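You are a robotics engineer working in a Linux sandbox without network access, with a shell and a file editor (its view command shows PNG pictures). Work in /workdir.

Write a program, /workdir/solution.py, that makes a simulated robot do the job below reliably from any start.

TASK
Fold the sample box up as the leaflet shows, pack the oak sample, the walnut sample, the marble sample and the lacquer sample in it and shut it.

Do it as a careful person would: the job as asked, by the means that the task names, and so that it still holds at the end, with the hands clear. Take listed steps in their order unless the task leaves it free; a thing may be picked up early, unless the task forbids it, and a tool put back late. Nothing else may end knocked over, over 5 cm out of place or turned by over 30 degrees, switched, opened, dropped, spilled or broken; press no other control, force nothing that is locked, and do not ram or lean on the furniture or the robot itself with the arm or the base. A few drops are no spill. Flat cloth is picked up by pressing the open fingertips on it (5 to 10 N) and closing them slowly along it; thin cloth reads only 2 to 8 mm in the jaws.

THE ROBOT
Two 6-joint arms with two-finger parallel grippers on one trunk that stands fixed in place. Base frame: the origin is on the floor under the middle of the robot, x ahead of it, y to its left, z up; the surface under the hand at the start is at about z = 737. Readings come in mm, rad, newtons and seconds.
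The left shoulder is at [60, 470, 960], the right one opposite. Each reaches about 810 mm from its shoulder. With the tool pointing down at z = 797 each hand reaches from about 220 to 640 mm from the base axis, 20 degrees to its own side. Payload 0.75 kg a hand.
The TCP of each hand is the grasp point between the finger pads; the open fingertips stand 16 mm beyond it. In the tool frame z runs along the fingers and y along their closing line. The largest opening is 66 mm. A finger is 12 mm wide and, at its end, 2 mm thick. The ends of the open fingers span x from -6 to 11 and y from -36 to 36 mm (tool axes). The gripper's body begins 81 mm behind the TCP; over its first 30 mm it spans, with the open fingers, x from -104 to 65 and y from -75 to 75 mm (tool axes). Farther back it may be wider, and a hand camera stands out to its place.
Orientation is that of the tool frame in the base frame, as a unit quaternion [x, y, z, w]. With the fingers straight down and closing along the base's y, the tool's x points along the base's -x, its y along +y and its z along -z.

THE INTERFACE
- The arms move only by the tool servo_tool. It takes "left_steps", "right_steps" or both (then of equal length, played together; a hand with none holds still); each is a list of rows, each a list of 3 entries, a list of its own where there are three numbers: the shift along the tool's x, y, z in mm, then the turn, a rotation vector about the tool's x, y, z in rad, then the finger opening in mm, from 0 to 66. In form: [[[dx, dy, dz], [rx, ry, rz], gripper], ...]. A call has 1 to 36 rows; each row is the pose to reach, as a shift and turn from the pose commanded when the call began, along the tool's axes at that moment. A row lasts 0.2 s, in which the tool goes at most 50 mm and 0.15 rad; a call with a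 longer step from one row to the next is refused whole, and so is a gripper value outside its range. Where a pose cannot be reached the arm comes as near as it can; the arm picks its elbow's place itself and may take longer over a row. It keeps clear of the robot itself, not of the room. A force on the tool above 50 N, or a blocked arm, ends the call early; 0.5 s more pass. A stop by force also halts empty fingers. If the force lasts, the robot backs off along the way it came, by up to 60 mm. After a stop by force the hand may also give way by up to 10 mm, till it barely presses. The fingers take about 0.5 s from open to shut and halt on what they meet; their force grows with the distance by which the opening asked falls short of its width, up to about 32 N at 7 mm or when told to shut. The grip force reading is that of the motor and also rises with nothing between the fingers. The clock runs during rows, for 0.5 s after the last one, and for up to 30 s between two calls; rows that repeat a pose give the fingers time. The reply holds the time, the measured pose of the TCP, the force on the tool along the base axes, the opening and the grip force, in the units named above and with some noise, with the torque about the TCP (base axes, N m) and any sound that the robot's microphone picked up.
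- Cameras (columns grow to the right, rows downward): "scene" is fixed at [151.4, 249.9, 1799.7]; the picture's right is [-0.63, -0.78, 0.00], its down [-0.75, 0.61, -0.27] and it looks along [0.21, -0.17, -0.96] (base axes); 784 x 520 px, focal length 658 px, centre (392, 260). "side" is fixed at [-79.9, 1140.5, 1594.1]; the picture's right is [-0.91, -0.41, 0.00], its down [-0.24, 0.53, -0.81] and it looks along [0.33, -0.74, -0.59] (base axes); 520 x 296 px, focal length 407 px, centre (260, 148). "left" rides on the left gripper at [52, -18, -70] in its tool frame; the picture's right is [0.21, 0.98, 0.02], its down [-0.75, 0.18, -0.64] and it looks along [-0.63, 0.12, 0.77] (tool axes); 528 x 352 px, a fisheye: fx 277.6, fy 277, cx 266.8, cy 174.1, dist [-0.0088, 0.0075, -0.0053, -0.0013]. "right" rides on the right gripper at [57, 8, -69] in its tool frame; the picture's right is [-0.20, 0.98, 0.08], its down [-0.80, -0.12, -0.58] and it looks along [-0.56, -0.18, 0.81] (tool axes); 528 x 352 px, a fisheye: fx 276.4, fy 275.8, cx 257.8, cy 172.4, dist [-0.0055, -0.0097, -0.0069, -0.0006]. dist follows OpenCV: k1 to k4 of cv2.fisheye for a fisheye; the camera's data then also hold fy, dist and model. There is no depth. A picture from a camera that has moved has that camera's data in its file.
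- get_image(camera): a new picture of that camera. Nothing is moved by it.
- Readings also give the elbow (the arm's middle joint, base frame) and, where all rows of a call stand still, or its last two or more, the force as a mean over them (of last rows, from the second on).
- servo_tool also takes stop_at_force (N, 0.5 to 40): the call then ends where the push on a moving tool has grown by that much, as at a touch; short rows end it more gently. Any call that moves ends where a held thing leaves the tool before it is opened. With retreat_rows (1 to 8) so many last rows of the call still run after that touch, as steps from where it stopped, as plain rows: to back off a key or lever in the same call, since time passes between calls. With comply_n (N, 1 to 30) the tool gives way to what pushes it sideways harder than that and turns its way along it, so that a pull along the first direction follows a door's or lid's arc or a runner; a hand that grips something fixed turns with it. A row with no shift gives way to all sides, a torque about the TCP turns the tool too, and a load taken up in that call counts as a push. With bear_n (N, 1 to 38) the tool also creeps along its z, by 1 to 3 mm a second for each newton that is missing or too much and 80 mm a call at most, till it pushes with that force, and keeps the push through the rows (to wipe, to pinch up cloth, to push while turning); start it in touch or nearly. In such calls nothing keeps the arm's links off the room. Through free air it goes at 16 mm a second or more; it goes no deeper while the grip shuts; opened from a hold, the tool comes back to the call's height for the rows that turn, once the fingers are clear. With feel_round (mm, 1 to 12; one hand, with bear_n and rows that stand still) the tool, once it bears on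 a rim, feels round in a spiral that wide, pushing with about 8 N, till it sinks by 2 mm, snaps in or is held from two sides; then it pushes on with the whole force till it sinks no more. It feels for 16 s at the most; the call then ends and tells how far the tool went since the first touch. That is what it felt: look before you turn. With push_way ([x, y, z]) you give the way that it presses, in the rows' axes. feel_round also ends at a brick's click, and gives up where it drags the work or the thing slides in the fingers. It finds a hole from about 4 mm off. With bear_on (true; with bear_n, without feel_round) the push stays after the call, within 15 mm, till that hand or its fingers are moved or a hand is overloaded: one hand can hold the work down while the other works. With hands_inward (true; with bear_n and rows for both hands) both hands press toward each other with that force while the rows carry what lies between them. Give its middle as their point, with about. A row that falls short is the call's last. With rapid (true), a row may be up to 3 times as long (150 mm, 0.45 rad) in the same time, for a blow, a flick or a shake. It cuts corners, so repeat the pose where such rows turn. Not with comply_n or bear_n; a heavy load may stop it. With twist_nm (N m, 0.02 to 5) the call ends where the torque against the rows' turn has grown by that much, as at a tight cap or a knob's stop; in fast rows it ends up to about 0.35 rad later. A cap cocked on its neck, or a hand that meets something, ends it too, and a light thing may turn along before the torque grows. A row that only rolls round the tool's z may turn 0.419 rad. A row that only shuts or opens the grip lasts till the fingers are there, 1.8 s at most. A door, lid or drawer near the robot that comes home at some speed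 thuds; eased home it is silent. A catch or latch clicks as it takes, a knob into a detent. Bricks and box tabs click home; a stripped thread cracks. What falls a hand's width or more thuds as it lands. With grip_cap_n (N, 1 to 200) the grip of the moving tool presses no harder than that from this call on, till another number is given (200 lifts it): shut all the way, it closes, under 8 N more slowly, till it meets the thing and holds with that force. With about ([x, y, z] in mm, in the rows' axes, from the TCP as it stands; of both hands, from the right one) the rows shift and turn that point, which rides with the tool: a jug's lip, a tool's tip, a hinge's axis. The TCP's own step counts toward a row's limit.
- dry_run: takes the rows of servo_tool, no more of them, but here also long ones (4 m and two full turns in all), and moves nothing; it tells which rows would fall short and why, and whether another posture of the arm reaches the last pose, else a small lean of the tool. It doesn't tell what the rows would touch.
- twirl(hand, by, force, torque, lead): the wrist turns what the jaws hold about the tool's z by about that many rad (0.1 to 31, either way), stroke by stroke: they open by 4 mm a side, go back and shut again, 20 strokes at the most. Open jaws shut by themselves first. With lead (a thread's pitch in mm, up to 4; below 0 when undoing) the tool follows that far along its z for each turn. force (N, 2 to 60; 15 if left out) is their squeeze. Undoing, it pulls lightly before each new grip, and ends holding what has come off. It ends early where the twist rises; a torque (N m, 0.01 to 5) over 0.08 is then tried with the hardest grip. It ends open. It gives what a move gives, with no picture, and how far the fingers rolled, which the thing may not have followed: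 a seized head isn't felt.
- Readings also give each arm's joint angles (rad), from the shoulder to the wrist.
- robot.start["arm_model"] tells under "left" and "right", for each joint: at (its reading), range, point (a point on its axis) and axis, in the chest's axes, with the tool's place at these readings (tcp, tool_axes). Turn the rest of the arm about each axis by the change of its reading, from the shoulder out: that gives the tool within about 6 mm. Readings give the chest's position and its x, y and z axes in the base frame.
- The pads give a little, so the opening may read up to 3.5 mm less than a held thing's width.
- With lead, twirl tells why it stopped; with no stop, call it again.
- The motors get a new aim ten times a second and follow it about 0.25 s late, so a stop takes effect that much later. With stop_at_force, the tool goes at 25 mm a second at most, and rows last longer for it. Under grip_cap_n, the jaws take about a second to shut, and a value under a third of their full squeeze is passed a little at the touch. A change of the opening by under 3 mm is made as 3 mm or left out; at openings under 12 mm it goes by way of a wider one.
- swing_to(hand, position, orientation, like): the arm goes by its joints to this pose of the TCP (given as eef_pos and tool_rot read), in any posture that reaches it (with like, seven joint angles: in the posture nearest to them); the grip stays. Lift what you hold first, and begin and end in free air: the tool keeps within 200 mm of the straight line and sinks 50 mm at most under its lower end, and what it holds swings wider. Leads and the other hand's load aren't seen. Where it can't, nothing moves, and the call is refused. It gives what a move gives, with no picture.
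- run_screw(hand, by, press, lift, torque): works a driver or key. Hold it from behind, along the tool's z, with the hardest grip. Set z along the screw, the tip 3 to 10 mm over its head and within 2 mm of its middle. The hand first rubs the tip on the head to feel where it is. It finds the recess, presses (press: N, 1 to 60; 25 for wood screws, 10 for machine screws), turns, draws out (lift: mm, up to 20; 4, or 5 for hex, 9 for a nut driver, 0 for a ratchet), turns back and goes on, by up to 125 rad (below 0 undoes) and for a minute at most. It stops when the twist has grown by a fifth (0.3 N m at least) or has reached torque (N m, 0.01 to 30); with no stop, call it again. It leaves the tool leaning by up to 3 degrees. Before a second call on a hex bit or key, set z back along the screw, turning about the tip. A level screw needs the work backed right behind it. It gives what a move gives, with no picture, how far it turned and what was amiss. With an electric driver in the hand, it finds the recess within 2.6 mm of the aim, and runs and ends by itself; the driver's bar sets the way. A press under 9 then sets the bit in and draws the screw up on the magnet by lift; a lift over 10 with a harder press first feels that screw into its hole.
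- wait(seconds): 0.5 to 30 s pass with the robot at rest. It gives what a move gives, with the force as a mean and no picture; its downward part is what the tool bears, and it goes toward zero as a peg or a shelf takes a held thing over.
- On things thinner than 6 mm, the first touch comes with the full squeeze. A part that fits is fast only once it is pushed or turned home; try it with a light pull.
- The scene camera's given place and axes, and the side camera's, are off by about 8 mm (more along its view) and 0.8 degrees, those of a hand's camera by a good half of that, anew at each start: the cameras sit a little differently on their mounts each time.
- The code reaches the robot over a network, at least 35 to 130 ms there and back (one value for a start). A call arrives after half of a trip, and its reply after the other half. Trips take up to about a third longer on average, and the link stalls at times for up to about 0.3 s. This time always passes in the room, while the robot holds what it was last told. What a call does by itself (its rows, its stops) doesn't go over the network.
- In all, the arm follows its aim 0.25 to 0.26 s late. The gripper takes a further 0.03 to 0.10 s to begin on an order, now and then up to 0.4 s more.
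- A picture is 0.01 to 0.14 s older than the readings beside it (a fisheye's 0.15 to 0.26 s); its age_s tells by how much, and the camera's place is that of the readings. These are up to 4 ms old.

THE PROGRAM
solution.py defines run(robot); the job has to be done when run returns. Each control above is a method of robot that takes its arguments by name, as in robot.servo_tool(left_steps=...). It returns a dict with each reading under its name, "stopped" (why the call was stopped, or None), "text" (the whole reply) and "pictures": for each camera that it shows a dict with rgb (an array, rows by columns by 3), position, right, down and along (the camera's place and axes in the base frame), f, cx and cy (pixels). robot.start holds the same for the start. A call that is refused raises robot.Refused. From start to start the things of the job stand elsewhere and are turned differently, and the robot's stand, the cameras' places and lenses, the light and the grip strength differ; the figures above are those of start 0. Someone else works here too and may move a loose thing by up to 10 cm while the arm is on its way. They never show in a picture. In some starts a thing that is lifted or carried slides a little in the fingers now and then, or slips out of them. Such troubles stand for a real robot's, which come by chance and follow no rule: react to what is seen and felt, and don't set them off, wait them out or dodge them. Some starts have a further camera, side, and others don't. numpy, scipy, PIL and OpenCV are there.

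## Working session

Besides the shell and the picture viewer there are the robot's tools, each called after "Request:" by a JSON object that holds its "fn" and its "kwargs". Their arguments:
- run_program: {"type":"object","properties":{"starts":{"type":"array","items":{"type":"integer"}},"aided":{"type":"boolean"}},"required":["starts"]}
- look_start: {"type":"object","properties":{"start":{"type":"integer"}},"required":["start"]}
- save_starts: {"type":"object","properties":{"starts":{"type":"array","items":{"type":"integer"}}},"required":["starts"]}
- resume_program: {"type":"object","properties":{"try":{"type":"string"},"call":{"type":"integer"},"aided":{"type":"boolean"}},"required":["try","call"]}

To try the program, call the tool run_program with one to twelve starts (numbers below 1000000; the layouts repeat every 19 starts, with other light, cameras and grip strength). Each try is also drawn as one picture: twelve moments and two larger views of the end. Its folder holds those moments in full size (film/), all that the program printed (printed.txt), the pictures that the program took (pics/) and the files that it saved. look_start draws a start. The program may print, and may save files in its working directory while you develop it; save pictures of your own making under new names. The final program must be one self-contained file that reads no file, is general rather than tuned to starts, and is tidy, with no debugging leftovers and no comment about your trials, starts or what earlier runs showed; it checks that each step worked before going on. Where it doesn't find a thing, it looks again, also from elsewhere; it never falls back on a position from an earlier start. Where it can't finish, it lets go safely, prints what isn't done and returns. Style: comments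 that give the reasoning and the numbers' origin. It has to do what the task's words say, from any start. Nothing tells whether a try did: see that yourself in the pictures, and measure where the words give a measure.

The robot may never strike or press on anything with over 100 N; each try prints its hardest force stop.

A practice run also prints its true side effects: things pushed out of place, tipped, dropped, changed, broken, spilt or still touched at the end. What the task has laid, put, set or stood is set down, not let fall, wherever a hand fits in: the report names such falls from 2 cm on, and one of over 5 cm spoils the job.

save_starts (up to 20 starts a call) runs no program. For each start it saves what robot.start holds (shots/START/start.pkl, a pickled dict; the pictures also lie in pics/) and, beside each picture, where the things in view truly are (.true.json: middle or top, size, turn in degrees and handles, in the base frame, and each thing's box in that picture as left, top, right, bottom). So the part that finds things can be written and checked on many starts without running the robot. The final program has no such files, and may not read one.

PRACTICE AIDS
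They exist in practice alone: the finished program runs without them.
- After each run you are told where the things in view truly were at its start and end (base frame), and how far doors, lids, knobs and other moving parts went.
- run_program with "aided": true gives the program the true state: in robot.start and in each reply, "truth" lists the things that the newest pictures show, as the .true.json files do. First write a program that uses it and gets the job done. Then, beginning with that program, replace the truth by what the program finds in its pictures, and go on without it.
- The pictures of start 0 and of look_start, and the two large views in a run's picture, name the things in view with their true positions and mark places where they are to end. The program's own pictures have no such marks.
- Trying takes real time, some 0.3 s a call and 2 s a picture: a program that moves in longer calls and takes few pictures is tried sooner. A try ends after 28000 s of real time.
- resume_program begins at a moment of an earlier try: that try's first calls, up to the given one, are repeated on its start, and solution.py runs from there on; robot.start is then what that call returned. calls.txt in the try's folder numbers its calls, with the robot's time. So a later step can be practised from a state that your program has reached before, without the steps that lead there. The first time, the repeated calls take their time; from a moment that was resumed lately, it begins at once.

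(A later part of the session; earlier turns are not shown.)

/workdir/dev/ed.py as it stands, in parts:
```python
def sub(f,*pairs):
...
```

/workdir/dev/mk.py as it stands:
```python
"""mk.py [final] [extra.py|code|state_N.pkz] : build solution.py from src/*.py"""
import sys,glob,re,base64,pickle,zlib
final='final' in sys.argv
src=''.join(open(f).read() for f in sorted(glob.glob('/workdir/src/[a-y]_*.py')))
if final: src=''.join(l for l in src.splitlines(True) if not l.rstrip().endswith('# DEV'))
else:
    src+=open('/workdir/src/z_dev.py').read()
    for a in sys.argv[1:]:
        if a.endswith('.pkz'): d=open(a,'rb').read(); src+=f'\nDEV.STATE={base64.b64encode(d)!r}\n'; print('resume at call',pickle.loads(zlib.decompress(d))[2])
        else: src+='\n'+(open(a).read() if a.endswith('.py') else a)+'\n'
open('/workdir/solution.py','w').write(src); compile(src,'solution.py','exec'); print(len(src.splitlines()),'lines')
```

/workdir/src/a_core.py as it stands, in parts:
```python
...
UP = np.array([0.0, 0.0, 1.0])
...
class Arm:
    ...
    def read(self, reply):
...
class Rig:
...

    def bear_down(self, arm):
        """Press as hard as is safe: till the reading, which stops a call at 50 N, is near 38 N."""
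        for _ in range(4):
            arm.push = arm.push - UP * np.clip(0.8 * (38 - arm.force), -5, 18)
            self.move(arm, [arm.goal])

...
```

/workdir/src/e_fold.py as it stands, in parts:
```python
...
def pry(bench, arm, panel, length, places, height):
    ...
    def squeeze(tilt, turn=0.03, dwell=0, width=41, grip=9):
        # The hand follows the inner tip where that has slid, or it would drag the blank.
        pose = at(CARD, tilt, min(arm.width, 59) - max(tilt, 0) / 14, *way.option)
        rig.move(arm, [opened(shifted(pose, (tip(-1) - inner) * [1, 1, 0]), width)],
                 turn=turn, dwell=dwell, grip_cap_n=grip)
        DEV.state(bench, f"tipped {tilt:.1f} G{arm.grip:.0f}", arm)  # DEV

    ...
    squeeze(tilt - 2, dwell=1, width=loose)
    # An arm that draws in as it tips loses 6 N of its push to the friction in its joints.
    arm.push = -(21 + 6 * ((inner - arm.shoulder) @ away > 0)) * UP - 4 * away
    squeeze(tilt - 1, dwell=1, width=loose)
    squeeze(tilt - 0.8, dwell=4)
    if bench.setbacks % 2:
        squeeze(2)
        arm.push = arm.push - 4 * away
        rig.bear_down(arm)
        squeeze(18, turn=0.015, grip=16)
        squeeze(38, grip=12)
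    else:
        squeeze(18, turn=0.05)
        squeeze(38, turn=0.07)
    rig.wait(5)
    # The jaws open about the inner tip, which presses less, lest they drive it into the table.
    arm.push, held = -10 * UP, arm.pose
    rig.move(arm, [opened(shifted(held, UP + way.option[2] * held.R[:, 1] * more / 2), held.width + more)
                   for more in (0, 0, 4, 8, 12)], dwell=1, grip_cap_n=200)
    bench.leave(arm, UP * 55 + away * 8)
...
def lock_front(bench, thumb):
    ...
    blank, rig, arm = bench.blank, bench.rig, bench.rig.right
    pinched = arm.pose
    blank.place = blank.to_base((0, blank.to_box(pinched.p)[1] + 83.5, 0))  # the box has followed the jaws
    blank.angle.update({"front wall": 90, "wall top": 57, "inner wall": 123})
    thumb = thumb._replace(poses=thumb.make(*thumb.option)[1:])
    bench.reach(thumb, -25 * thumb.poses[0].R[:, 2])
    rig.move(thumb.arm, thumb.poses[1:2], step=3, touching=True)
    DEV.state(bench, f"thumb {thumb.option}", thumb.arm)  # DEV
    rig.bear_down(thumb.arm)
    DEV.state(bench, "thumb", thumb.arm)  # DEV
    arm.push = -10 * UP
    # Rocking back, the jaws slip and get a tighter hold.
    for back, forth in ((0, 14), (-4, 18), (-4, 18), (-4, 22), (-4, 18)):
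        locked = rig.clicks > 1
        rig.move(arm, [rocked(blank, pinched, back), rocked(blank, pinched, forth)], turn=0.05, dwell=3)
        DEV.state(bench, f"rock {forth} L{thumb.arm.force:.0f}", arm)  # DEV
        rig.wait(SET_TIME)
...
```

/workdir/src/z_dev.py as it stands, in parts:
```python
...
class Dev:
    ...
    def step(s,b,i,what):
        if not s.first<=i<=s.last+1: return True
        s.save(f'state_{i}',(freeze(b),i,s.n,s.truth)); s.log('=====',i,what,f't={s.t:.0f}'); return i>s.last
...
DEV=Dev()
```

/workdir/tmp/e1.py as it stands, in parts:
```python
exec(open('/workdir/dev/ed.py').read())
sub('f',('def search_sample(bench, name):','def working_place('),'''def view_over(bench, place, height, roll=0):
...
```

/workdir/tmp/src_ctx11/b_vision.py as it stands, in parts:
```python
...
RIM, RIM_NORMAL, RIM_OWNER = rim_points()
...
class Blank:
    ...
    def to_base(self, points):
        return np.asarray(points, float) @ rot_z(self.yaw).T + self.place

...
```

```bash
cd /workdir && cat src/f_pack.py src/g_run.py; cat dev/kin2.sh
```

```text
# ---------------------------------------------------------------- making room and packing

# Where the box is worked on: first well within the left hand's reach, then within the
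# right's (about 590 mm from a shoulder at this height). `borne` are the points of the box
# frame that need the table under them there: where fingers press and where samples lie.
# `clear` outlines where fingers go low beside the blank: at the sides, then in front.
Place = namedtuple("Place", "x y yaw borne clear")
LEFT_PLACE = Place(404, 76, 0, mirrored([(40, -60), (95, 0), (95, 60), (10, 200)]), mirrored([(160, -70), (160, 70)]))
RIGHT_PLACE = Place(392, -35, 0, mirrored([(10, -140), (60, -60), (60, 87), (10, 300)]),
                    mirrored([(30, -300), (45, -180)]))
# The middle of the blank's area, and the area's mean distance from there.
DRAG_MIDDLE, DRAG_RADIUS = vec(0, 68, 0), 160


def take_stock(bench):
    """Find the blank, the table, the leaflet's stand and the samples."""
    for arm in bench.rig.arms:
        bench.rest(arm)
    views = [bench.picture()] + [bench.view_from(arm, vec(330, 250 * arm.side, 1170),
                                                 vec(420, 150 * arm.side, TABLE_Z)) for arm in bench.rig.arms]
    for view in views:
        view.learn_colours(WORK_AREA.at_height(TABLE_Z))
    search_blank(views, bench.blank, range(-180, 180, 4))
    # Views from different heights and rolls tell the joints' errors apart.
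    views = bench.survey([(250, 330, 0), (70, 380, -80), (-100, 330, -130),
                          (-280, 380, 0), (-100, 300, 80), (70, 280, 130)])
    scene = bench.picture()
    if place_fixed_camera(scene, bench.blank):
        bench.scene_camera = scene.p, scene.R
        scene.develop()
        views.append(scene)
    bench.table = Table(views, bench.blank)
    bench.rig.obstacles = bench.table.obstacles
    found = spot_samples(views, bench.table, bench.blank, SAMPLE_AREA)
    bench.samples = name_samples(found, list(SAMPLE_COLOURS))
    for name in SAMPLE_COLOURS:
        if name not in bench.samples:
            search_sample(bench, name)


def view_over(bench, place, height, roll=0):
    """A picture from straight over a place; the right hand takes it unless the left is much nearer."""
    arm = min(bench.rig.arms, key=lambda arm: norm(arm.shoulder - place) + 50 * arm.side)
    bench.release()
    bench.rest(bench.rig.other(arm))
    return bench.view_from(arm, place + UP * height, place, roll)


def around(place, reach):
    return Grid(place[:2] - reach, place[:2] + reach + 1, 1.5)


def search_sample(bench, name):
    """Look for a sample all over the table, with more pictures each time, and then on the card."""
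    def finds():
        for arm in bench.rig.arms:
            bench.rest(arm)
        views = []
        for y in (None, -300, -50, 150, 400):
            views.append(bench.picture() if y is None else view_over(bench, vec(430, y, TABLE_Z), 390))
            yield spot_samples(views, bench.table, bench.blank, SAMPLE_AREA)
        for place in bench.blank.to_base([(0, y, 0) for y in (0, -70, 200)]):
            yield spot_on_card(view_over(bench, place, 250), bench.blank, around(place, 150))

    for found in finds():
        found = name_samples([sample for sample in found if not any(norm(sample.p - other.p) < 30
                                                                    for other in bench.packed.values())],
                             [other for other in SAMPLE_COLOURS if other not in bench.packed])
        if name in found:
            bench.samples.update(found)
            return
    raise Setback(f"the {name} sample was not found")


def respot(bench, name, view):
    """Update a sample from a close view; tells how far it lay from where it was thought."""
    old = bench.samples[name].p
    found = (spot_samples([view], bench.table, bench.blank, around(old, 75))
             + spot_on_card(view, bench.blank, around(old, 75)))
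    found = [sample for sample in found if norm(sample.p - old) < 35]
    if not found:
        DEV.log("respot failed", name, found)  # DEV
        return np.inf
    bench.samples[name] = found[0]
    DEV.sample(name, found[0], old)  # DEV
    return norm(found[0].p - old)


def sight_sample(bench, name):
    """See exactly where a sample lies now, since it may have been moved."""
    for roll in (0, 60, -60):
        if respot(bench, name, view_over(bench, bench.samples[name].p, 230, roll)) < np.inf:
            return
        search_sample(bench, name)
    raise Setback(f"the {name} sample was not recognised from close by")


def working_place(bench, wanted):
    """The blank as near to a wanted place as the table and the leaflet's stand allow."""
    table, z = bench.table, bench.blank.place[2]
    borne, clear = (np.pad(points, [(0, 0), (0, 1)]) for points in (wanted.borne, wanted.clear))
    flat = np.vstack([RIM, clear])
    changes = sorted(product(range(-16, 81, 8), range(-24, 161, 8), range(-12, 45, 4)),
                     key=lambda change: norm(vec(*change) * [1.3 if change[0] > 0 else 3, 1, 2.5]))
    for change in changes:
        x, y, yaw = np.add(wanted[:3], change)
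        blank = Blank((x, y, z), yaw)
        if (table.read(table.inside, blank.to_base(borne)).min() >= 8
                and table.read(table.from_stand, blank.to_base(flat)).min() >= 25):
            return blank
    raise GiveUp("the table has no room for the blank within reach of both hands")


def pushes(bench, goal):
    """Pushes on the blank's edge, those that bring it nearest to `goal` first.

    A thing that drags on the table goes along the push and turns by the push's moment
    about its middle. If it is also pressed where it is pushed, it goes without turning,
    and the push may slant much more. Each push is a rim point's index, whether it
    presses, and the blank's places on its way.
    """
    blank, table = bench.blank, bench.table
    rim, outward, _ = blank.rim()
    outline, samples = blank.to_box(rim[::3]), sample_balls(bench.samples.values())
    beside = table.read(distance_map(filled(WORK_AREA.uv(rim), WORK_AREA.shape)), rim + 14 * outward)
    raised = rim[:, 2] > blank.place[2] + CARD
    from_raised = cdist((rim + 7 * outward)[:, :2], rim[raised, :2]).min(axis=1, initial=np.inf)
    straight = norm(sum(np.roll(outward, k, axis=0) for k in (-1, 0, 1))) > 2.9

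    def room(place):
        points = place.to_base(outline)
        return min(table.read(table.from_stand, points).min(), gap(np.pad(points, [(0, 0), (0, 1)]), samples),
                   table.read(table.inside, place.to_base(DRAG_MIDDLE)) - 70)

    def astray(place):
        # The edge toward the robot is the hardest to get at, so x counts most.
        off = (goal.to_base(DRAG_MIDDLE) - place.to_base(DRAG_MIDDLE)) * [2.5, 1, 0]
        return np.hypot(norm(off), np.radians(wrap(goal.yaw - place.yaw)) * DRAG_RADIUS)

    def finger_room(place, index):
        tip = place.to_base(RIM[index] + 8 * RIM_NORMAL[index])
        return min(table.read(table.inside, tip) - 8, tip[0] - PLATFORM_X - 30)

    found, least_room = [], min(room(blank), 6)
    for index in np.flatnonzero(straight & (beside > 9) & (from_raised > 22))[::2]:
        for pressed, slant in [*product([False], (0, 14, -14)), *product([True], range(-60, 61, 15))]:
            motion = -rot_z(slant) @ RIM_NORMAL[index]
            if not pressed:
                motion = motion + np.cross(RIM[index] - DRAG_MIDDLE, motion) * UP / DRAG_RADIUS
            places, step = [blank], motion / norm(motion) * np.clip(astray(blank) / 9, 3, 15)
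            while len(places) < 11 and finger_room(blank, index) > 0:
                place = places[-1].slid(step * [1, 1, 0], np.degrees(step[2] / DRAG_RADIUS), DRAG_MIDDLE)
                if astray(place) > astray(places[-1]) or finger_room(place, index) < 0 or room(place) < least_room:
                    break
                places.append(place)
            gain = astray(blank) - astray(places[-1])
            if gain > 2:
                found.append((gain * (1 - abs(slant) / 300), index, pressed, places))
    return [entry[1:] for entry in sorted(found, key=lambda entry: -entry[0])]


def push_blank(bench, goal, jammed):
    """Push the blank toward `goal` with a finger's pad; tells whether any useful push was within reach.

    Pressing alone would not do: the fingers may grip card no better than the table does.
    `jammed` collects the points of the rim where a push got stuck.
    """
    rig = bench.rig
    for index, pressed, places in pushes(bench, goal):
        if any(norm(RIM[index] - point) < 40 for point in jammed):
            continue

        def make(lean, flip):
            def at(place, off, z):
                edge, outward = RIM[index] * [1, 1, 0] + UP * z, RIM_NORMAL[index]
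                if pressed:  # one tip on the card carries the other 1 mm over the table
                    return place.touch(edge + outward * (off - 22) + UP * CARD, bearing(outward), lean, -5, flip, 22, -1)
                return place.touch(edge + outward * off, bearing(outward), lean, -8, flip, OPEN, 1)

            return [at(places[0], 7, 10), at(places[0], 7, 0), *[at(place, 3 * pressed, 0) for place in places]]

        ways = [way for arm in rig.arms for way in rig.ways(
            arm, make, product((0, 15, -15, 30, -30, 42, -42), FLIPS), lambda lean, flip: 0.3 * abs(lean),
            bench.things() - [0, 0, 0, 8]) if not arm.digs_in(way.q, way.poses[3].p - way.poses[2].p)]
        if ways:
            way = bench.alone("push the blank", ways)
            bench.reach(way, UP * 60)
            (bench.drag if pressed else bench.skim)(way.arm, way.poses[1:])
            DEV.state(bench, f"pushed {pressed} {RIM[index][:2].round()} to {places[-1].place[:2].round()} {places[-1].yaw:.0f}", way.arm)  # DEV
            misses = [norm(pose.p - way.arm.pose.p) for pose in way.poses[2:]]
            reached = places[np.argmin(misses)]
            if misses[-1] > 10:
                jammed.append(RIM[index])
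                DEV.log("JAMMED", misses[-1])  # DEV
            bench.blank.place, bench.blank.yaw = reached.place, reached.yaw
            bench.leave(way.arm, UP * 70)
            bench.look(way.arm, 70)
            return True
    return False


def slide_box(bench, wanted, leeway):
    """Bring the box to a working place, unless it is within `leeway` mm of it."""
    blank, goal, jammed = bench.blank, working_place(bench, wanted), []

    def astray():
        return max(norm(goal.place - blank.place), 3 * abs(wrap(goal.yaw - blank.yaw)))

    for count in range(10):
        if astray() < (8 + count if count else leeway):
            break
        DEV.log("goal", goal.place, goal.yaw)  # DEV
        clear_samples(bench, [wanted, RIGHT_PLACE])
        if not push_blank(bench, goal, jammed):
            break
    if astray() > 30:
        raise Setback("the blank does not get to its place")


def clear_samples(bench, stops):
    """Put aside the samples that lie where the blank will pass or the hands will work."""
    grid, places = WORK_AREA, [working_place(bench, stop) for stop in stops]
    rims = [place.folded(bench.blank.angle).rim()[0] for place in [bench.blank, *places]]
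    swept = sum(filled(grid.uv(rim), grid.shape) for ends in zip(rims, rims[1:]) for rim in np.linspace(*ends, 12))
    for stop, place in zip(stops, places):
        cv2.fillConvexPoly(swept, grid.uv(place.to_base([(x, y, 0) for x, y in stop.clear])).astype(np.int32), 1)
    free = distance_map(swept)
    for name in sorted(bench.samples, key=lambda name: bench.samples[name].p[1]):
        if bench.table.read(free, sample_balls([bench.samples[name]])).min() < (12 if name in bench.put_aside else 26):
            sight_sample(bench, name)
            # The raised lid will be in the left hand's way, so the right hand's places go first.
            bring(bench, name, lambda: (spare_places(bench, name, free, [bench.rig.right])
                                        or spare_places(bench, name, free, [bench.rig.left])))
            bench.put_aside.add(name)


def spare_places(bench, name, free, arms):
    """Places for a sample that all `arms` reach, the handiest first; `free` maps the room there is."""
    table, sample = bench.table, bench.samples[name]
    others = sample_balls([other for other in bench.samples.values() if other is not sample])
    places = []
    for p in WORK_AREA.at_height(table.z)[::2, ::2][((free > 42) & (table.inside > 36)
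                                                     & (table.from_stand > 65))[::2, ::2]]:
        far = max(norm((arm.shoulder - p)[:2]) for arm in arms)
        if p[0] > PLATFORM_X + 60 and 250 < far < 695:
            # Lengthwise toward the shoulder, a leaning hand can take it from farther off.
            place = sample._replace(p=p, yaw=bearing(sum(arm.shoulder - p for arm in arms)) + 90)
            jaws = np.column_stack([sample_points(place, [(-36, 0, 5), (36, 0, 5)]), (12, 12)])
            room = min(gap(np.vstack([sample_balls([place]), jaws]), others),
                       table.read(free, sample_balls([place])).min() - 24)
            if room > 8:
                places.append((0.1 * norm(p - sample.p) + 0.5 * max(far - 560, 0)
                               + 0.3 * max(p[1], 0) - min(room, 16), place))
    return [place for _, place in sorted(places, key=lambda entry: entry[0])[:120:4]]


def carry_ways(bench, name, goal):
    """Ways to take a sample by its long sides and to put it down at `goal`."""
    blank, start, walls = bench.blank, bench.samples[name], bench.blank.balls()
    others = [other for other in (*bench.samples.values(), *bench.packed.values()) if other is not start]

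    def make(lean, tilt, flip, half_turns):
        def at(p, part, width):
            yaw = start.yaw + part * (wrap(2 * (goal.yaw - start.yaw)) / 2 + 180 * half_turns)
            return Blank(p, yaw).touch(UP * (2 + OPEN / 2 * np.radians(abs(tilt))), 0, lean, tilt, flip, width)

        return [at(start.p + UP * 35, 0, OPEN), at(start.p, 0, OPEN),
                *[at(p, part, start.size[0]) for p, part in zip(places, parts)], at(goal.p, 1, start.size[0] + 6)]

    # It goes straight or else round the raised lid, and is turned on the last stretch.
    behind = min(blank.to_box(start.p)[1], 330)
    for detour in [[]] + [blank.to_base([(x, behind, 0), (x, 40, 0)]) for x in (-165, 165) if behind > 60]:
        corners = [start.p, *detour, goal.p]
        stretches = [np.linspace(a, b, int(norm(b - a) / 30) + 4) for a, b in zip(corners, corners[1:])]
        places = np.vstack(stretches)
        parts = np.r_[np.zeros(len(places) - len(stretches[-1])), np.linspace(0, 1, len(stretches[-1]))]
        # It is carried low, just over the other samples, and higher only to clear the walls.
        near_wall = cdist(places[:, :2], walls[walls[:, 2] < start.p[2] + 55, :2]).min(axis=1, initial=np.inf) < 70
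        places[:, 2] = start.p[2] + np.where(near_wall, 62, 30)
        if gap(np.column_stack([places + UP * 42, np.full(len(places), 45)]), walls) > 0:
            ways = [way for arm in bench.rig.arms for way in bench.rig.ways(
                arm, make, product((0, 12, -12, 24, -24, 36, -36), (0, 10, -10), FLIPS, (0, 1, -1)),
                lambda lean, tilt, flip, half_turns: 0.25 * abs(lean) + 1.5 * abs(tilt) + 2 * abs(half_turns),
                np.vstack([walls, sample_balls(others)]) - [0, 0, 0, 6])]
            if ways:
                return ways
    return []


def carry(bench, name, goal, ways):
    rig = bench.rig
    way = bench.alone(f"carry the {name} sample", ways)
    arm = way.arm
    bench.reach(way, UP * 30)
    if respot(bench, name, bench.picture(arm)) > 15:
        raise Setback(f"the {name} sample has moved")
    ways = [other for other in carry_ways(bench, name, goal)
            if other.arm is arm and abs(other.q - way.q).max() < 0.5]
    _, down, *carried, put = rig.best(ways, f"take the {name} sample").poses
    rig.move(arm, [shifted(down, UP * 26)], step=15)
    rig.settle(arm)
    rig.move(arm, [down], step=6, dwell=1, touching=True)
    DEV.state(bench, "down", arm)  # DEV
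    if arm.pose.p[2] > down.p[2] + 8:
        raise Setback(f"a finger came down on the {name} sample")
    rig.move(arm, [opened(down, 0)], dwell=4, touching=True, grip_cap_n=200)
    put = shifted(put, put.R[:, 0] * ((arm.pose.p - down.p) @ down.R[:, 0]))
    DEV.state(bench, "gripped", arm)  # DEV
    width = arm.width
    if not 38 < width < 56:
        raise Setback(f"the {name} sample was not gripped")
    try:
        for stretch in (carried[:1], carried[1:], carried[-1:], [put]):
            rig.move(arm, [opened(pose, 0) for pose in stretch], step=12, touching=stretch[0] is put)
            if arm.width < width - 10:
                raise Setback(f"the {name} sample slipped out of the fingers")
    except Setback:
        if arm.width >= width - 10:  # still held, so it goes back to where it lay
            rig.move(arm, [opened(carried[0]._replace(p=vec(*carried[0].p[:2], arm.goal.p[2])), 0),
                           opened(down, 0)], step=12, touching=True)
        raise
    DEV.state(bench, "put", arm)  # DEV
    rig.move(arm, [opened(put, width + 9)], dwell=3, touching=True)
    bench.samples[name] = goal
    bench.leave(arm, UP * 65)
    DEV.sample(name, goal, goal.p)  # DEV


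def carry_to_any(bench, name, goals):
    """Carry a sample to the first goal that a hand can take it to; tells whether there was one."""
    for goal in goals:
        ways = carry_ways(bench, name, goal)
        if ways:
            carry(bench, name, goal, ways)
            return True
    return False


def bring(bench, name, goals):
    """Carry a sample to one of `goals()`.

    If no hand can, it is put where the nearer hand gets a better hold of it, and if that
    does not help, it is passed to the other hand.
    """
    free = distance_map(filled(WORK_AREA.uv(bench.blank.rim()[0]), WORK_AREA.shape))
    near, far = sorted(bench.rig.arms, key=lambda arm: norm(arm.shoulder - bench.samples[name].p))
    for arms in ([near], [near, far], [far], []):
        if carry_to_any(bench, name, goals()):
            return
        if arms and not carry_to_any(bench, name, spare_places(bench, name, free, arms)) and arms == [near]:
            turn_sample(bench, name, near)
        sight_sample(bench, name)
    raise Setback(f"no hand can carry the {name} sample")


def turn_sample(bench, name, arm):
    """Turn a sample that lies too far off to be gripped.

    A hand reaches far only if it leans, which it can do along the sample's length. So
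    the sample's near corner is pushed round till its end points at the shoulder.
    """
    rig, sample = bench.rig, bench.samples[name]
    corner = np.sign((arm.shoulder - sample.p) @ rot_z(sample.yaw))

    def make(lean, flip):
        return [Blank(sample.p, sample.yaw).touch(corner * (17, y, z), 90, lean, 0, flip, 0)
                for y, z in ((48, 30), (48, 5), (0, 5))]

    others = sample_balls([other for other in bench.samples.values() if other is not sample])
    way = bench.alone(f"turn the {name} sample", rig.ways(
        arm, make, product((0, 20, -20, 35, -35, 50, -50), FLIPS), lambda lean, flip: 0.2 * abs(lean),
        np.vstack([bench.blank.balls(), others - [0, 0, 0, 8]])))
    bench.reach(way, UP * 30)
    rig.move(arm, way.poses[1:], step=6, touching=True)
    bench.samples[name] = sample._replace(yaw=sample.yaw - 55 * corner[0] * corner[1])
    bench.leave(arm, UP * 60)


def pack(bench, name):
    """Put a sample on the box's floor, clear of where the flap and the wings come down."""
    blank = bench.blank

    def slots():
        places = [blank.to_base((x, y, CARD)) for y in (37, -36) for x in (33, -33)]
        return [bench.samples[name]._replace(p=p, yaw=blank.yaw) for p in places
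                if all(norm(p - other.p) > 40 for other in bench.packed.values())]

    def stowed():
        sight_sample(bench, name)
        sample = bench.samples[name]
        return (any(norm(sample.p - slot.p) < 12 for slot in slots())
                and abs(wrap(2 * (sample.yaw - blank.yaw))) < 30)

    if not stowed():
        bring(bench, name, slots)
        if not stowed():
            raise Setback(f"the {name} sample does not lie in its place in the box")
    bench.packed[name] = bench.samples.pop(name)


# ---------------------------------------------------------------- the job

def refine_calibration(bench):
    """Add close views of the blank where the hands will work on it."""
    bench.survey([(-130, 220, 0), (0, 300, 70), (200, 230, -60)])


# What to do, where the box has to be for it, and how.
STEPS = [
    ("find the blank and the samples", None, take_stock),
    ("calibrate the hands", LEFT_PLACE, refine_calibration),
    *[(f"fold the {side}", LEFT_PLACE, fold_side, side) for side in SIDES],
    *[(f"fold the {ear}", LEFT_PLACE, fold_ear, ear) for ear in ("right back ear", "left back ear")],
    ("calibrate the hands again", RIGHT_PLACE, refine_calibration),
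    *[(f"fold the {ear}", RIGHT_PLACE, fold_ear, ear) for ear in ("right front ear", "left front ear")],
    ("fold and lock the front wall", RIGHT_PLACE, fold_front),
    ("raise the back wall", RIGHT_PLACE, raise_back_wall),
    ("fold the right wing", RIGHT_PLACE, fold_in_jaws, "right wing", (120, 266), 96, 86),
    ("fold the left wing", RIGHT_PLACE, fold_in_jaws, "left wing", (-120, 266), 96, 86),
    ("fold the flap", RIGHT_PLACE, fold_in_jaws, "flap", (0, 318), 68, 55, 25),
    *[(f"pack the {name} sample", None, pack, name) for name in SAMPLE_COLOURS],
    ("shut the box", None, shut_lid),
]
TRIES = 9


def attempt(bench, place, step, *arguments):
    """Do a step; after a setback let go, see how the box stands and try again."""
    leeway = 25
    for bench.setbacks in range(TRIES):
        try:
            if bench.setbacks:
                bench.let_go()
                if bench.table:
                    bench.look(*bench.last_look)
            if place:
                slide_box(bench, place, leeway)
            return step(bench, *arguments)
        except Setback as setback:
            DEV.log("SETBACK", setback)  # DEV
            if DEV.give_up(setback): raise GiveUp(setback)  # DEV
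            if bench.setbacks == TRIES - 1:
                raise GiveUp(setback) from None
            leeway = 10 if isinstance(setback, OutOfReach) or bench.setbacks % 3 == 2 else 25


def run(robot):
    bench = Bench(robot)
    bench = DEV.begin(bench)  # DEV
    for index, (what, *how) in enumerate(STEPS):
        if DEV.step(bench, index, what): continue  # DEV
        try:
            attempt(bench, *how)
        except GiveUp as reason:
            print(f"Could not {what}: {reason}.")
            break  # DEV
            print("Not done:", "; ".join(entry[0] for entry in STEPS[index:]))
            break
    try:
        bench.let_go()
    except Setback as setback:
        print(f"The hands could not be drawn back: {setback}.")
#!/bin/bash
# kin2.sh pattern items... (two processes)
p=$1; shift; a=("$@"); h=$(( (${#a[@]}+1)/2 ))
python3 /workdir/dev/kin.py "-g$p" "${a[@]:0:$h}" > /workdir/tmp/k1.txt 2>&1 &
python3 /workdir/dev/kin.py "-g$p" "${a[@]:$h}" > /workdir/tmp/k2.txt 2>&1; wait
cat /workdir/tmp/k1.txt /workdir/tmp/k2.txt | sed -E 's/([0-9]+)\.[0-9]*/\1/g; s/ +/ /g; s/ 7[0-9][0-9] ?\]/]/g; s/ 1 ?\] to/]>/g; s/^ #[0-9]+ //; s/pushed //' | cut -c1-150 | awk '/^##/{print ""; printf "%s\n", $0; next} {printf "%s | ", $0}'; echo
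```

```bash
cd /workdir && cat dev/ed.py && sed -n 1,200p dev/kin.py | head -120
```

```text
def sub(f,*pairs):
    import glob
    p=glob.glob(f'/workdir/src/{f}_*.py')[0] if len(f)==1 else f; s=open(p).read()
    for a,b in zip(pairs[::2],pairs[1::2]):
        if isinstance(a,tuple):
            i=s.index(a[0]); j=s.index(a[1],i+1) if a[1] else len(s); s=s[:i]+b+s[j:]
        else:
            assert s.count(a)==1,(s.count(a),a); s=s.replace(a,b)
    open(p,'w').write(s)
"""kinematic dry run: kin.py [-v] state files or layouts"""
exec(open('/workdir/dev/load.py').read())
import io
def send(s,arm,rows,longest,options):
    arm.command=rows[-1][0]; arm.reading=arm.goal_q-arm.offset; arm.width=rows[-1][1] or 50; DEV.t+=.2*len(rows)+.7; DEV.n+=1; s.clicks=2
Rig.call=lambda s,c,**k:dict(text=""); Arm.grip=Arm.force=0; Rig.send=send; Rig.pin_command=lambda s,a:None; Rig.wait=lambda s,t:setattr(DEV,'t',DEV.t+t)
Bench.picture=lambda s,a=None:None; Dev.state0=Dev.state; Bench.measure=lambda s,v:None; Bench.survey=lambda s,x:None; Dev.state=Dev.sample=Dev.save=lambda *a:None
Dev.state=lambda s,b,tag,a: s.log(tag) if tag.startswith("pushed") else None
def respot(*a): return 0
def track(*a): return 1
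Dev.before=Dev.after=Dev.moved=lambda *a:None
def check_packed(*a): pass
def go(b,tag):
    DEV.f=io.StringIO(); DEV.n=DEV.t=0; t0=time.time(); res='ok'
    for i,(what,place,step,*args) in list(enumerate(STEPS))[1:]:
        DEV.step(b,i,what)
        try: place and slide_box(b,place,25); step(b,*args)
        except (Setback,GiveUp) as e: res=f'FAIL {i} {what}: {e}'; open(f'/workdir/tmp/fail_{tag[-2:]}.pkz','wb').write(zlib.compress(pickle.dumps([freeze(b)]))); break
        if what=='fold the flap': b.blank.angle['back wall']=38
    L=DEV.f.getvalue().splitlines(); print('##',tag,res,f't={DEV.t:.0f} n={DEV.n} cpu={time.time()-t0:.0f}')
    for l in L:
        if '-v' in sys.argv or re.search(PAT,l): print('  ',l)
PAT=([a[2:] for a in sys.argv if a[:2]=='-g']+['goal|tight|draw'])[0]
for a in sys.argv[1:]:
    if a[0]=='-': continue
    if a.isdigit():
        b=Bench(Fake(int(a))); b.table,b.blank,F=pickle.load(open('/workdir/tmp/tables.pkl','rb'))[int(a)]; b.samples=name_samples(F,list(SAMPLE_COLOURS)); b.rig.obstacles=b.table.obstacles; b.rig.table_z=b.table.z
        for arm in b.rig.arms: b.rest(arm)
    else: b=thaw(pickle.loads(zlib.decompress(open(a,'rb').read()))[0],{})
    go(b,a)
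```

```bash
cd /workdir && cat dev/sum.py; cat dev/pry.sh; cat dev/r.sh; cat src/z_dev.py | head -100
```

```text
"""sum.py first_run_number [last] : compact summaries"""
import sys,glob,re
a=int(sys.argv[1]); z=int(sys.argv[2]) if sys.argv[2:] else 9999
for d in sorted(glob.glob('/workdir/runs/*')):
    if not a<=int(d.split('/')[-1][:3])<=z: continue
    try: L=open(d+'/log.txt').read().splitlines()
    except OSError: print(d,'no log'); continue
    out=[]; step=0; low=1; pushes=0; e=0
    for l in L:
        w=l.split()
        if '=====' in l: step=w[2]
        elif 'SETBACK' in l: out.append(f"\n  [{step}]{w[0]} "+re.sub(r'stopped in row.*limit|\(the read.*','',l.split('SETBACK ')[1])[:70])
        elif w[1]=='look':
            if float(w[2])<0.65: out.append(f'[{step}]{w[0]} share {w[2]}')
            m=re.search(r'err (-?\d+),(-?\d+)',l)
            if m and int(step)>1: e=max(e,abs(int(m[1])),abs(int(m[2])))
        elif w[1]=='pushed': pushes+=1
        elif w[1]=='tight': out.append(f'[{step}]tight{max(map(int,re.findall(r"-?[0-9]+",l.split("[")[1])))}')
        elif w[1] in('over','pinch','rock','bent','flush'): out+= [(w[1][0] if w[1]!='over' else '')+x.replace('=','') for x in re.findall(r'\b(?:[LR][SW]|[LR][BF]E|FL)=1\d\d' if w[1] in('over','bent') else r'\bL=\d+' if w[1]=='flush' else r'WT=\d+',l)]
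    print('##',d.split('/')[-1],'last step',step,'pushes',pushes,'maxerr',e,' '.join(out))
#!/bin/bash
for d in "$@"; do echo -n $d; grep -E "plan lift|drop|tipped [-0-9]" $d/log.txt | sed -E 's/ push [^ ]+//; s/ err [^ ]+//; s/^#[0-9]+ +//; s/tipped //; s/ lag//; s/plan lift the (.)[a-z]* [a-z]* [a-z]* (\(.*\)).*/@\1\2/; s/\.0 / /' | tr '\n' '|' | sed -E 's/@/\n/g; s/ +/ /g'; echo; done
#!/bin/bash
# r.sh RUN START from to
awk -F'[# ]' -v a=$3 -v b=$4 '$2>=a && $2<=b' /workdir/runs/$(printf %03d $((10#$1)))_start$2/log.txt | sed -E 's/ push [^ ]+//; s/\(the read.*//; s/servo_tool stopped in row.*left the tool.*/slip/; s/(WT|IW)=[0-9]+\(est (79|100)\)//g; s/  +/ /g' | cut -c1-170; echo
import pickle, time, zlib, base64, traceback
def freeze(o,top=False):
    if isinstance(o,Arm) and not top: return ('@arm',o.name)
    if isinstance(o,Rig): return ('@rig',[freeze(a.__dict__) for a in o.arms],{k:v for k,v in o.__dict__.items() if k not in('robot','arms','left','right')})
    if isinstance(o,View): return ('@obj','View',freeze({k:v for k,v in o.__dict__.items() if k in 'arm rgb focal centre fisheye p R robot_balls reading width on_tool'.split()}))
    if isinstance(o,(Bench,Blank,Table)): return ('@obj',type(o).__name__,freeze({k:v for k,v in o.__dict__.items() if k!='sightings'}))
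    if isinstance(o,Way): return None
    if hasattr(o,'_fields'): return ('@nt',type(o).__name__,[freeze(x) for x in o])
    if isinstance(o,dict): return {k:freeze(v) for k,v in o.items()}
    if isinstance(o,(list,tuple)): return type(o)(freeze(x) for x in o)
    if isinstance(o,np.ndarray): return o.astype(np.float16) if o.size>20000 and o.dtype==float else o.copy()
    return o
def thaw(o,C):
    if isinstance(o,tuple) and o and isinstance(o[0],str) and o[0][:1]=='@':
        if o[0]=='@arm': return getattr(C['rig'],o[1])
        if o[0]=='@nt': return globals()[o[1]](*thaw(o[2],C))
        if o[0]=='@rig':
            r=C['rig']=Rig.__new__(Rig); r.__dict__.update(o[2]); r.robot=C.get('robot'); r.arms=[Arm.__new__(Arm) for _ in o[1]]; r.left,r.right=r.arms
            for a,d in zip(r.arms,o[1]): a.__dict__.update(thaw(d,C))
            return r
        k=globals()[o[1]]; x=k.__new__(k); x.__dict__.update(thaw(o[2],C))
        if k is Bench: [a.__dict__.setdefault('drift',np.zeros(3)) for a in x.rig.arms]
        if k is Bench: x.sightings=[]; x.__dict__.setdefault('touches',[]); x.setbacks=0; x.__dict__.setdefault('put_aside',set()); x.unsure=x.unsure if isinstance(x.unsure,dict) else {n:x.blank.angle[n]+25 for n in x.unsure}
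        return x
    if isinstance(o,dict): return {k:thaw(v,C) for k,v in o.items()}
    if isinstance(o,(list,tuple)): return type(o)(thaw(x,C) for x in o)
    if isinstance(o,np.ndarray) and o.dtype==np.float16: return o.astype(float)
    return o
def abbr(n): return dict(flap='FL',lid='L').get(n) or ''.join(w[0] for w in n.split()).upper()
class Dev:
    n=0; truth={}; f=None; t=0; STATE=None; first=0; last=99; cheat=False; k=0; match=None; quiet=('plan press','plan look','plan rest','plan take','plan fold','plan raise','plan swing')
    def log(s,*a):
        if ' '.join(map(str,a[:2])).startswith(s.quiet): return
        if s.f is None: s.f=open('log.txt','w')
        with np.printoptions(precision=1,suppress=True,linewidth=250): print(f'#{s.n}',*a,file=s.f,flush=True)
    def reply(s,control,r):
        s.n+=1; s.t=r.get('t',s.t); s.take(r); s.force={k:r.get(k+'_force',s.force.get(k)) for k in('left','right','left_grip','right_grip')}
        for l in r['text'].split('\n'):
            if l and not l.startswith(('t:','left_','right_','chest','left joints','right joints','taken','stops so far','every row')): s.log('!!',control,l[:160])
    def take(s,r):
        s.fresh={t['name'].replace('sample box ','').replace('lid ',''):dict(t,n=s.n) for t in r.get('truth',[])}; s.truth=dict(s.truth,**s.fresh)
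    def save(s,name,obj): open(name+'.pkz','wb').write(zlib.compress(pickle.dumps(obj),1))
    def slow(s,b,arm,poses,cams=(),**k):
        for i,p in enumerate(poses):
            b.rig.move(arm,[p],**k); s.state(b,f'{i} F{np.round(s.force[arm.name]).astype(int)}',arm)
            for c in cams: b.rig.call('get_image',camera=c)
    jf=None
    def moved(s,a,free):
        if s.jf is None: s.jf=open('joints.txt','w')
        print(s.n,a.side,int(free),int(a.command_known),*np.r_[a.goal_q,a.q,a.command+a.offset,a.heading,a.trim,a.push,a.lead(a.q,0)].round(5),file=s.jf,flush=True)
    def mark(s,b,i,name): s.save(name,(freeze(b),i,s.n,s.truth))
    force={}
    def begin(s,b):
        s.take(b.rig.robot.start)
        if s.STATE:
            st,s.first,s.n,s.truth=pickle.loads(zlib.decompress(base64.b64decode(s.STATE))); b=thaw(st,dict(robot=b.rig.robot))
        return b
    def step(s,b,i,what):
        if not s.first<=i<=s.last+1: return True
        s.save(f'state_{i}',(freeze(b),i,s.n,s.truth)); s.log('=====',i,what,f't={s.t:.0f}'); return i>s.last
    setbacks=0; patience=4
    def give_up(s,e):
        s.setbacks+='sample' not in str(e); return s.setbacks>=s.patience
    def off(s,k):
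        t=s.truth.get('sample box')
        if not t: return ''
        d=-k.to_box(vec(*t['centre'][:2],t['foot_top_z'][0]))
        return f"err {d[0]:.0f},{d[1]:.0f},{d[2]:.0f},{wrap(k.yaw-t['yaw']):.0f}".replace('-0','0')+(f" tilt{t['tilt']}" if t['tilt'] else '')
    said={}; pull=0; tips=False
    def angles(s,k=None):
        out=[]
        for n in PANELS:
            t=s.fresh.get(n,{}).get('now')
            if t is None: continue
            bad=k and abs(k.angle[n]-t)>3.5
            if abs(t-s.said.get(n,0))>1.9 or bad: s.said[n]=t; out.append(f"{abbr(n)}={t:.0f}"+(f"(est {k.angle[n]:.0f})" if bad else ''))
        return ' '.join(out)
    def state(s,b,tag,a):
        B=rot_z(b.blank.yaw); f=lambda v:','.join(str(round(x)) for x in v)
        s.log(' ',tag,f'lag {f((a.pose.p-a.goal.p)@B)} push {f(a.push@B)} w{a.width:.1f} F{a.force:.0f}',s.off(b.blank),s.angles(),*([b.blank.to_box(a.pose.p+k*a.pose.R[:,1]*a.width/2) for k in(1,-1)] if s.tips else []))
    def sample(s,name,x,old):
        t=s.truth.get(name+' sample'); s.log('  sample',name,x.p[:2],'moved',round(norm(x.p-old)),round(float(x.score),2),*(['err',x.p[:2]-t['centre'][:2],round(wrap(2*(x.yaw-t['yaw']))/2)] if t else []))
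    def before(s,b,views):
        s.fresh={k:t for k,t in s.truth.items() if t['n']>s.n-2*len(views)}
        s.save(f'look_{s.n:04d}',(freeze(b),freeze(views),s.truth,list(s.fresh)))
        if s.cheat:
            for n in PANELS:
                if 'now' in s.fresh.get(n,{}): b.blank.angle[n]=float(s.fresh[n]['now'])*(abs(s.fresh[n]['now'])>1)
            if 0<b.blank.angle['wall top']+b.blank.angle['inner wall']<50: b.blank.angle['inner wall']+=b.blank.angle['wall top']; b.blank.angle['wall top']=0
            b.unsure={}
    def after(s,k,share):
        est=' '.join(f"{abbr(n)}={k.angle[n]:.0f}" for n in PANELS if abs(k.angle[n]-s.said.get(n,0))>1.9)
        s.log('  look',f'{share:.2f}',k.place[:2].round(),round(k.yaw),s.off(k),s.angles(k) if s.truth else est)
        if not s.truth: s.said.update(k.angle)
DEV=Dev()
```

```bash
cd /workdir && dev/pry.sh runs/115_start13 | cut -c1-900; grep -n "SETBACK" runs/115_start13/log.txt | cut -c1-170
```

```text
runs/115_start13
l(0, 0, -1)|drop 8.3 0,2,0 w65.3 F25 |-1.7 G10 0,2,0 w52.9 F23 |-3.7 G0 0,1,0 w52.7 F14 |-2.7 G0 1,1,-1 w52.9 F25 |-2.5 G7 1,1,-1 w52.2 F24 |18 G0 6,0,-2 w42.6 F21 |38 G0 4,-1,1 w40.9 F28 |
l(-30, 0, -1)|drop 7.9 0,3,0 w65.5 F25 |-1.7 G9 0,1,-1 w55.2 F24 |-3.7 G0 -1,2,0 w52.2 F14 |-2.7 G0 2,5,0 w55.2 F8 |-2.5 G9 2,3,-1 w45.5 F12 |2 G8 2,2,-1 w45.3 F22 LS=4|18 G0 4,1,-2 w38.6 F43 LS=0|
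l(0, 0, -1)|drop 8 -1,3,0 w65.8 F24 |-1.7 G10 -1,3,0 w55 F22 |-3.7 G4 -1,3,0 w53.6 F11 |-2.7 G4 0,3,0 w53.4 F23 |-2.5 G9 0,3,-1 w53.1 F23 |18 G0 7,1,-2 w40.2 F19 |38 G0 3,0,1 w38.4 F29 |
l(0, 0, -1)|drop 7.6 -1,4,0 w65.3 F25 |-1.7 G6 -1,3,0 w55.7 F25 |-3.7 G5 0,2,0 w55.4 F14 |-2.7 G5 1,2,-1 w55.2 F23 |-2.5 G9 0,2,-1 w55.2 F24 |2 G8 2,1,-1 w55.0 F24 LS=6|18 G16 5,0,-1 w53.6 F41 LS=23|38 G10 8,-1,-2 w45.1 F46 LS=39|
r(60, 10, 1)|drop 2.7 -1,1,0 w65.5 F20 |-1.5 G9 0,1,1 w58.4 F20 |-3.5 G0 -2,2,2 w55.9 F35 |-2.5 G0 -3,2,1 w57.5 F22 |-2.3 G6 -3,1,0 w56.1 F23 |18 G0 -9,2,-1 w42.3 F19 |38 G0 -2,2,2 w41.2 F15 |
r(60, 5, 1)|drop 2.6 -1,0,0 w65.5 F19 |-1.4 G8 0,0,0 w60.7 F20 |-3.4 G0 0,0,1 w59.3 F23 |-2.4 G0 -3,0,0 w61 F24 |-2.2 G7 -3,1,0 w58.7 F16 |2 G6 -4,0,0 w58.4 F21 RS=5|18 G15 -7,2,0 w56.8 F45 RS=23|38 G11 -2,1,1 w53.6 F39 RS=48|
i(0, 0, -1)|drop 2.7 -1,-1,0 w65.5 F23 |-1.4 G10 0,0,0 w54.5 F24 |-3.4 G0 0,-2,0 w51.8 F13 |-2.4 G1 1,0,0 w52.2 F24 |-2.2 G9 0,1,0 w51.8 F23 |18 G6 2,4,0 w51.1 F22 WT=11 IW=10|38 G7 2,5,1 w48.3 F28 WT=19 IW=22|
11:#218 SETBACK the left side did not come up
22:#239 SETBACK the left arm was stopped: stopped in row 10 (left hand): the force on the tool passed its limit at 50 N (the readings are from after the stop); the comman
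41:#303 SETBACK the left side did not come up
57:#340 SETBACK the left arm was stopped: stopped in row 2 (left hand): the force on the tool passed its limit at 56 N (the readings are from after the stop); the command
67:#398 SETBACK the left side stands at 29 degrees
85:#484 SETBACK the left side stands at 27 degrees
95:#525 SETBACK the left side stands at 30 degrees
111:#580 SETBACK the right side did not come up
```

```bash
cd /workdir && python3 - <<'E'
exec(open('/workdir/dev/ed.py').read())
sub('a','''    def bear_down(self, arm):
        """Press as hard as is safe: till the reading, which stops a call at 50 N, is near 38 N."""
        for _ in range(4):
            arm.push = arm.push - UP * np.clip(0.8 * (38 - arm.force), -5, 18)''','''    def bear_down(self, arm, force):
        """Press hard, going by the force reading, since that stops a call at 50 N."""
        for _ in range(4):
            arm.push = arm.push - UP * np.clip(0.8 * (force - arm.force), -5, 18)''')
sub('e','''        rig.bear_down(arm)
        squeeze(18, turn=0.015, grip=16)
        squeeze(38, grip=12)
''','''        for tilt, turn, grip in ((18, 0.015, 16), (38, 0.03, 12)):
            rig.bear_down(arm, 2 * grip + 2)
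            squeeze(tilt, turn, grip=grip)
''','rig.bear_down(thumb.arm)','rig.bear_down(thumb.arm, 38)')
sub('f','''    flat = np.vstack([RIM, clear])
''','','''        if (table.read(table.inside, blank.to_base(borne)).min() >= 8
                and table.read(table.from_stand, blank.to_base(flat)).min() >= 25):
''','''        if all(table.read(distances, blank.to_base(points)).min() >= least for distances, points, least in (
                (table.inside, borne, 8), (table.from_stand, RIM, 25), (table.from_stand, clear, 50))):
''')
E
python3 dev/mk.py "DEV.patience=9"; time dev/kin2.sh "FAIL|tight|held" 0 1 5 8 10 12 13 18 | sed -E 's/held (fold|swing) the //g' | cut -c1-1200
```

```text
2595 lines

## 0 FAIL 9 fold and lock the front wall: the front wall stands at 65 degrees t=770 n=278 cpu=10
left side (25, 0, -8, 1) 17 ((np.float64(14), -40, 2), 0, 40, -1, 66) 28 17 False | right side (25, 20, -8, 1) 27 ((np.float64(-14), -40, 2), 0, 28, 1, 66) 23 25 False | right back ear (0, 1) 48 ((0, -40, 2), 0, 40, 1, 66) 21 31 False | left back ear (8, 1) 42 ((0, -40, 2), 0, 40, 1, 66) 21 31 True | right front ear (0, -1) 45 ((0, 110, 2), 0, 15, 1, 66) 18 28 False | left front ear (0, -1) 48 ((0, 110, 2), 0, 15, -1, 66) 18 28 False | front wall (35, 0, -1) 25 ((0, 40, 2), 0, 0, -1, 66) 22 25 False | 
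## 1 FAIL 9 fold and lock the front wall: the front wall stands at 65 degrees t=700 n=247 cpu=8
left side (25, -20, 0, -1) 28 ((np.float64(14), -40, 2), 0, 28, 1, 66) 37 25 False | right side (45, 20, -8, 1) 30 ((np.float64(-14), -40, 2), 0, 15, 1, 66) 26 25 False | right back ear (0, 1) 48 ((0, -40, 2), 0, 40, 1, 66) 21 31 False | left back ear (8, 1) 38 ((0, -40, 2), 0, 40, 1, 66) 21 31 True | right front ear (0, -1) 48 ((0, 110, 2), 0, 15, 1, 66) 18 28 False | left front ear (0, -1) 37 ((0, 110, 2), 0, 15, -1, 66) 18 28 False | front wall (35, 0, -1) 25 ((0, 40, 2), 0, 0, -1, 66) 21 25 False | 
## 5 FAIL 9 fold and lock the front wall: the front wall stands at 65 degrees t=858 n=331 cpu=10
left side (25, -10, -8, -1) 22 ((np.float64(14), -40, 2), 0, 40, 1, 66) 21 22 False | right side (25, 20, -8, 1) 34 ((np.float64(-14), -40, 2), 0, 28, 1, 66) 23 25 False | right back ear (0, 1) 48 ((0, -40, 2), 0, 40, 1, 66) 21 31 False | left back ear (8, 1) 43 ((0, -40, 2), 0, 40, 1, 66) 21 31 True | right front ear (8, -1) 47 ((0, 110, 2), 0, 15, 1, 66) 18 28 False | left front ear (0, -1) 48 ((0, 110, 2), 0, 15, -1, 66) 18 28 False | front wall (35, 0, -1) 27 ((0, 40, 2), 0, 0, -1, 66) 23 27 False | 
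## 8 FAIL 9 fold and lock the front wall: the front wall stands at 65 degrees t=741 n=269 cpu=9
left side (25, 0, 0, 1) 17 ((np.float64(14), -40, 2), 0, 40, -1, 66) 28 17 False | right side (25, 20, -8, 1) 27 ((np.float64(-14), -40, 2), 0, 28, 1, 66) 23 25 False | right back ear (0, 1) 48 ((0, -40, 2), 0, 40, 1, 66) 21 31 False | left back ear (0, 1) 30 ((0, -40, 2), 0, 40, 1, 66) 21 18 True | right front ear (0, -1) 43 ((0, 110, 2), 0, 15, 1, 66) 18 28 False | left front ear (0, -1) 37 ((0, 110, 2), 0, 15, -1, 66) 18 28 False | front wall (35, -10, -1) 21 ((0, 40, 2), 0, 0, -1, 66) 21 21 False | 
## 10 FAIL 9 fold and lock the front wall: the front wall stands at 65 degrees t=737 n=287 cpu=9
left side (25, -10, 0, -1) 27 ((np.float64(14), -40, 2), 0, 40, 1, 66) 21 23 False | right side (25, 20, -8, 1) 44 ((np.float64(-14), -40, 2), 0, 28, 1, 66) 23 25 False | right back ear (0, 1) 48 ((0, -40, 2), 0, 40, 1, 66) 21 31 False | left back ear (8, 1) 26 ((0, -40, 2), 0, 40, 1, 66) 21 26 True | right front ear (0, -1) 48 ((0, 110, 2), 0, 15, 1, 66) 18 28 False | left front ear (8, -1) 28 ((0, 110, 2), 0, 15, 1, 66) 18 21 True | front wall (35, 0, -1) 36 ((0, 40, 2), 0, 0, -1, 66) 23 29 False | 
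## 12 FAIL 9 fold and lock the front wall: the front wall stands at 65 degrees t=881 n=335 cpu=9
left side (25, 0, -8, 1) 15 ((np.float64(14), -40, 2), 0, 40, -1, 66) 28 15 False | right side (65, 10, -8, 1) 28 ((np.float64(-14), -40, 2), 0, 15, 1, 66) 26 25 False | right back ear (0, 1) 48 ((0, -40, 2), 0, 40, 1, 66) 21 31 False | left back ear (8, 1) 39 ((0, -40, 2), 0, 40, 1, 66) 21 31 True | right front ear (22, -1) 35 ((0, 110, 2), 0, 15, 1, 66) 18 28 False | left front ear (0, -1) 48 ((0, 110, 2), 0, 15, -1, 66) 18 28 False | front wall (48, -20, -1) 20 ((0, 40, 2), 0, 0, -1, 66) 23 20 False | 
## 13 FAIL 9 fold and lock the front wall: the front wall stands at 65 degrees t=750 n=274 cpu=9
left side (25, -20, 0, -1) 29 ((np.float64(14), -40, 2), 0, 28, 1, 66) 29 25 False | right side (25, 20, -8, 1) 27 ((np.float64(-14), -40, 2), 0, 28, 1, 66) 23 25 False | right back ear (0, 1) 48 ((0, -40, 2), 0, 40, 1, 66) 21 31 False | left back ear (8, 1) 37 ((0, -40, 2), 0, 40, 1, 66) 21 31 True | right front ear (0, -1) 46 ((0, 110, 2), 0, 15, 1, 66) 18 28 False | left front ear (0, -1) 39 ((0, 110, 2), 0, 15, -1, 66) 18 28 False | front wall (35, -10, -1) 23 ((0, 40, 2), 0, 0, -1, 66) 21 23 False | 
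## 18 FAIL 9 fold and lock the front wall: the front wall stands at 65 degrees t=675 n=233 cpu=8
left side (25, -20, 0, -1) 28 ((np.float64(14), -40, 2), 0, 28, 1, 66) 36 25 False | right side (45, 20, -8, 1) 29 ((np.float64(-14), -40, 2), 0, 15, 1, 66) 26 25 False | right back ear (0, 1) 48 ((0, -40, 2), 0, 40, 1, 66) 21 31 False | left back ear (8, 1) 37 ((0, -40, 2), 0, 40, 1, 66) 21 31 True | right front ear (0, -1) 47 ((0, 110, 2), 0, 15, 1, 66) 18 28 False | left front ear (0, -1) 37 ((0, 110, 2), 0, 15, -1, 66) 18 28 False | front wall (48, 0, -1) 30 ((0, 40, 2), 0, 0, -1, 66) 19 29 False | 
real	0m37.610s
user	1m12.293s
sys	0m0.167s
```

```bash
cd /workdir && python3 - <<'E'
exec(open('/workdir/dev/ed.py').read())
sub('/workdir/dev/kin.py','arm.width=rows[-1][1] or 50','arm.width=rows[-1][1] or (12 if DEV.k==9 else 50)','DEV.step(b,i,what)','DEV.step(b,i,what); DEV.k=i')
E
dev/kin2.sh "FAIL|tight" 0 1 2 3 4 5 6 7 8 9 10 11 12 13 14 16 18 | tr '\n' ' ' | sed -E 's/ n=[0-9]+ cpu=[0-9]+//g'; python3 dev/mk.py "DEV.patience=12"
```

```text
 ## 0 ok t=1264 tight travel left [-4, -5, -6, -5, -7] |  ## 1 ok t=1196 tight travel left [-8, -9, -10, -9, -11] |  ## 2 ok t=1202 tight travel left [-8, -9, -10, -9, -11] |  ## 3 ok t=1224 tight travel left [-4, -5, -6, -5, -7] |  ## 4 ok t=1146 tight travel left [-4, -5, -6, -5, -7] |  ## 5 ok t=1345 tight travel left [-4, -5, -6, -5, -7] |  ## 6 ok t=1246 tight travel left [-8, -9, -10, -9, -11] |  ## 7 ok t=1238 tight travel left [-8, -9, -10, -9, -11] |  ## 8 ok t=1228 tight travel left [-14, -15, -16, -15, -17] | tight travel left [3, -3, -8, -3, 1] |  ## 9 ok t=1191 tight travel left [-8, -9, -10, -9, -11] |  ## 10 ok t=1234 tight travel left [-8, -9, -10, -9, -11] |  ## 11 ok t=1177 tight travel left [-4, -5, -6, -5, -7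] |  ## 12 ok t=1383 tight travel left [-22, -21, -24, -6, -8] |  ## 13 ok t=1256 tight travel left [-14, -15, -16, -15, -17] | tight travel left [4, -3, -8, -3, 1] |  ## 14 ok t=1230 tight travel left [-8, -9, -10, -9, -11] |  ## 16 ok t=1282 tight travel left [-8, -9, -10, -9, -11] |  ## 18 ok t=1185 tight travel left [1, 0, -2, 0, -2] |  2595 lines
```

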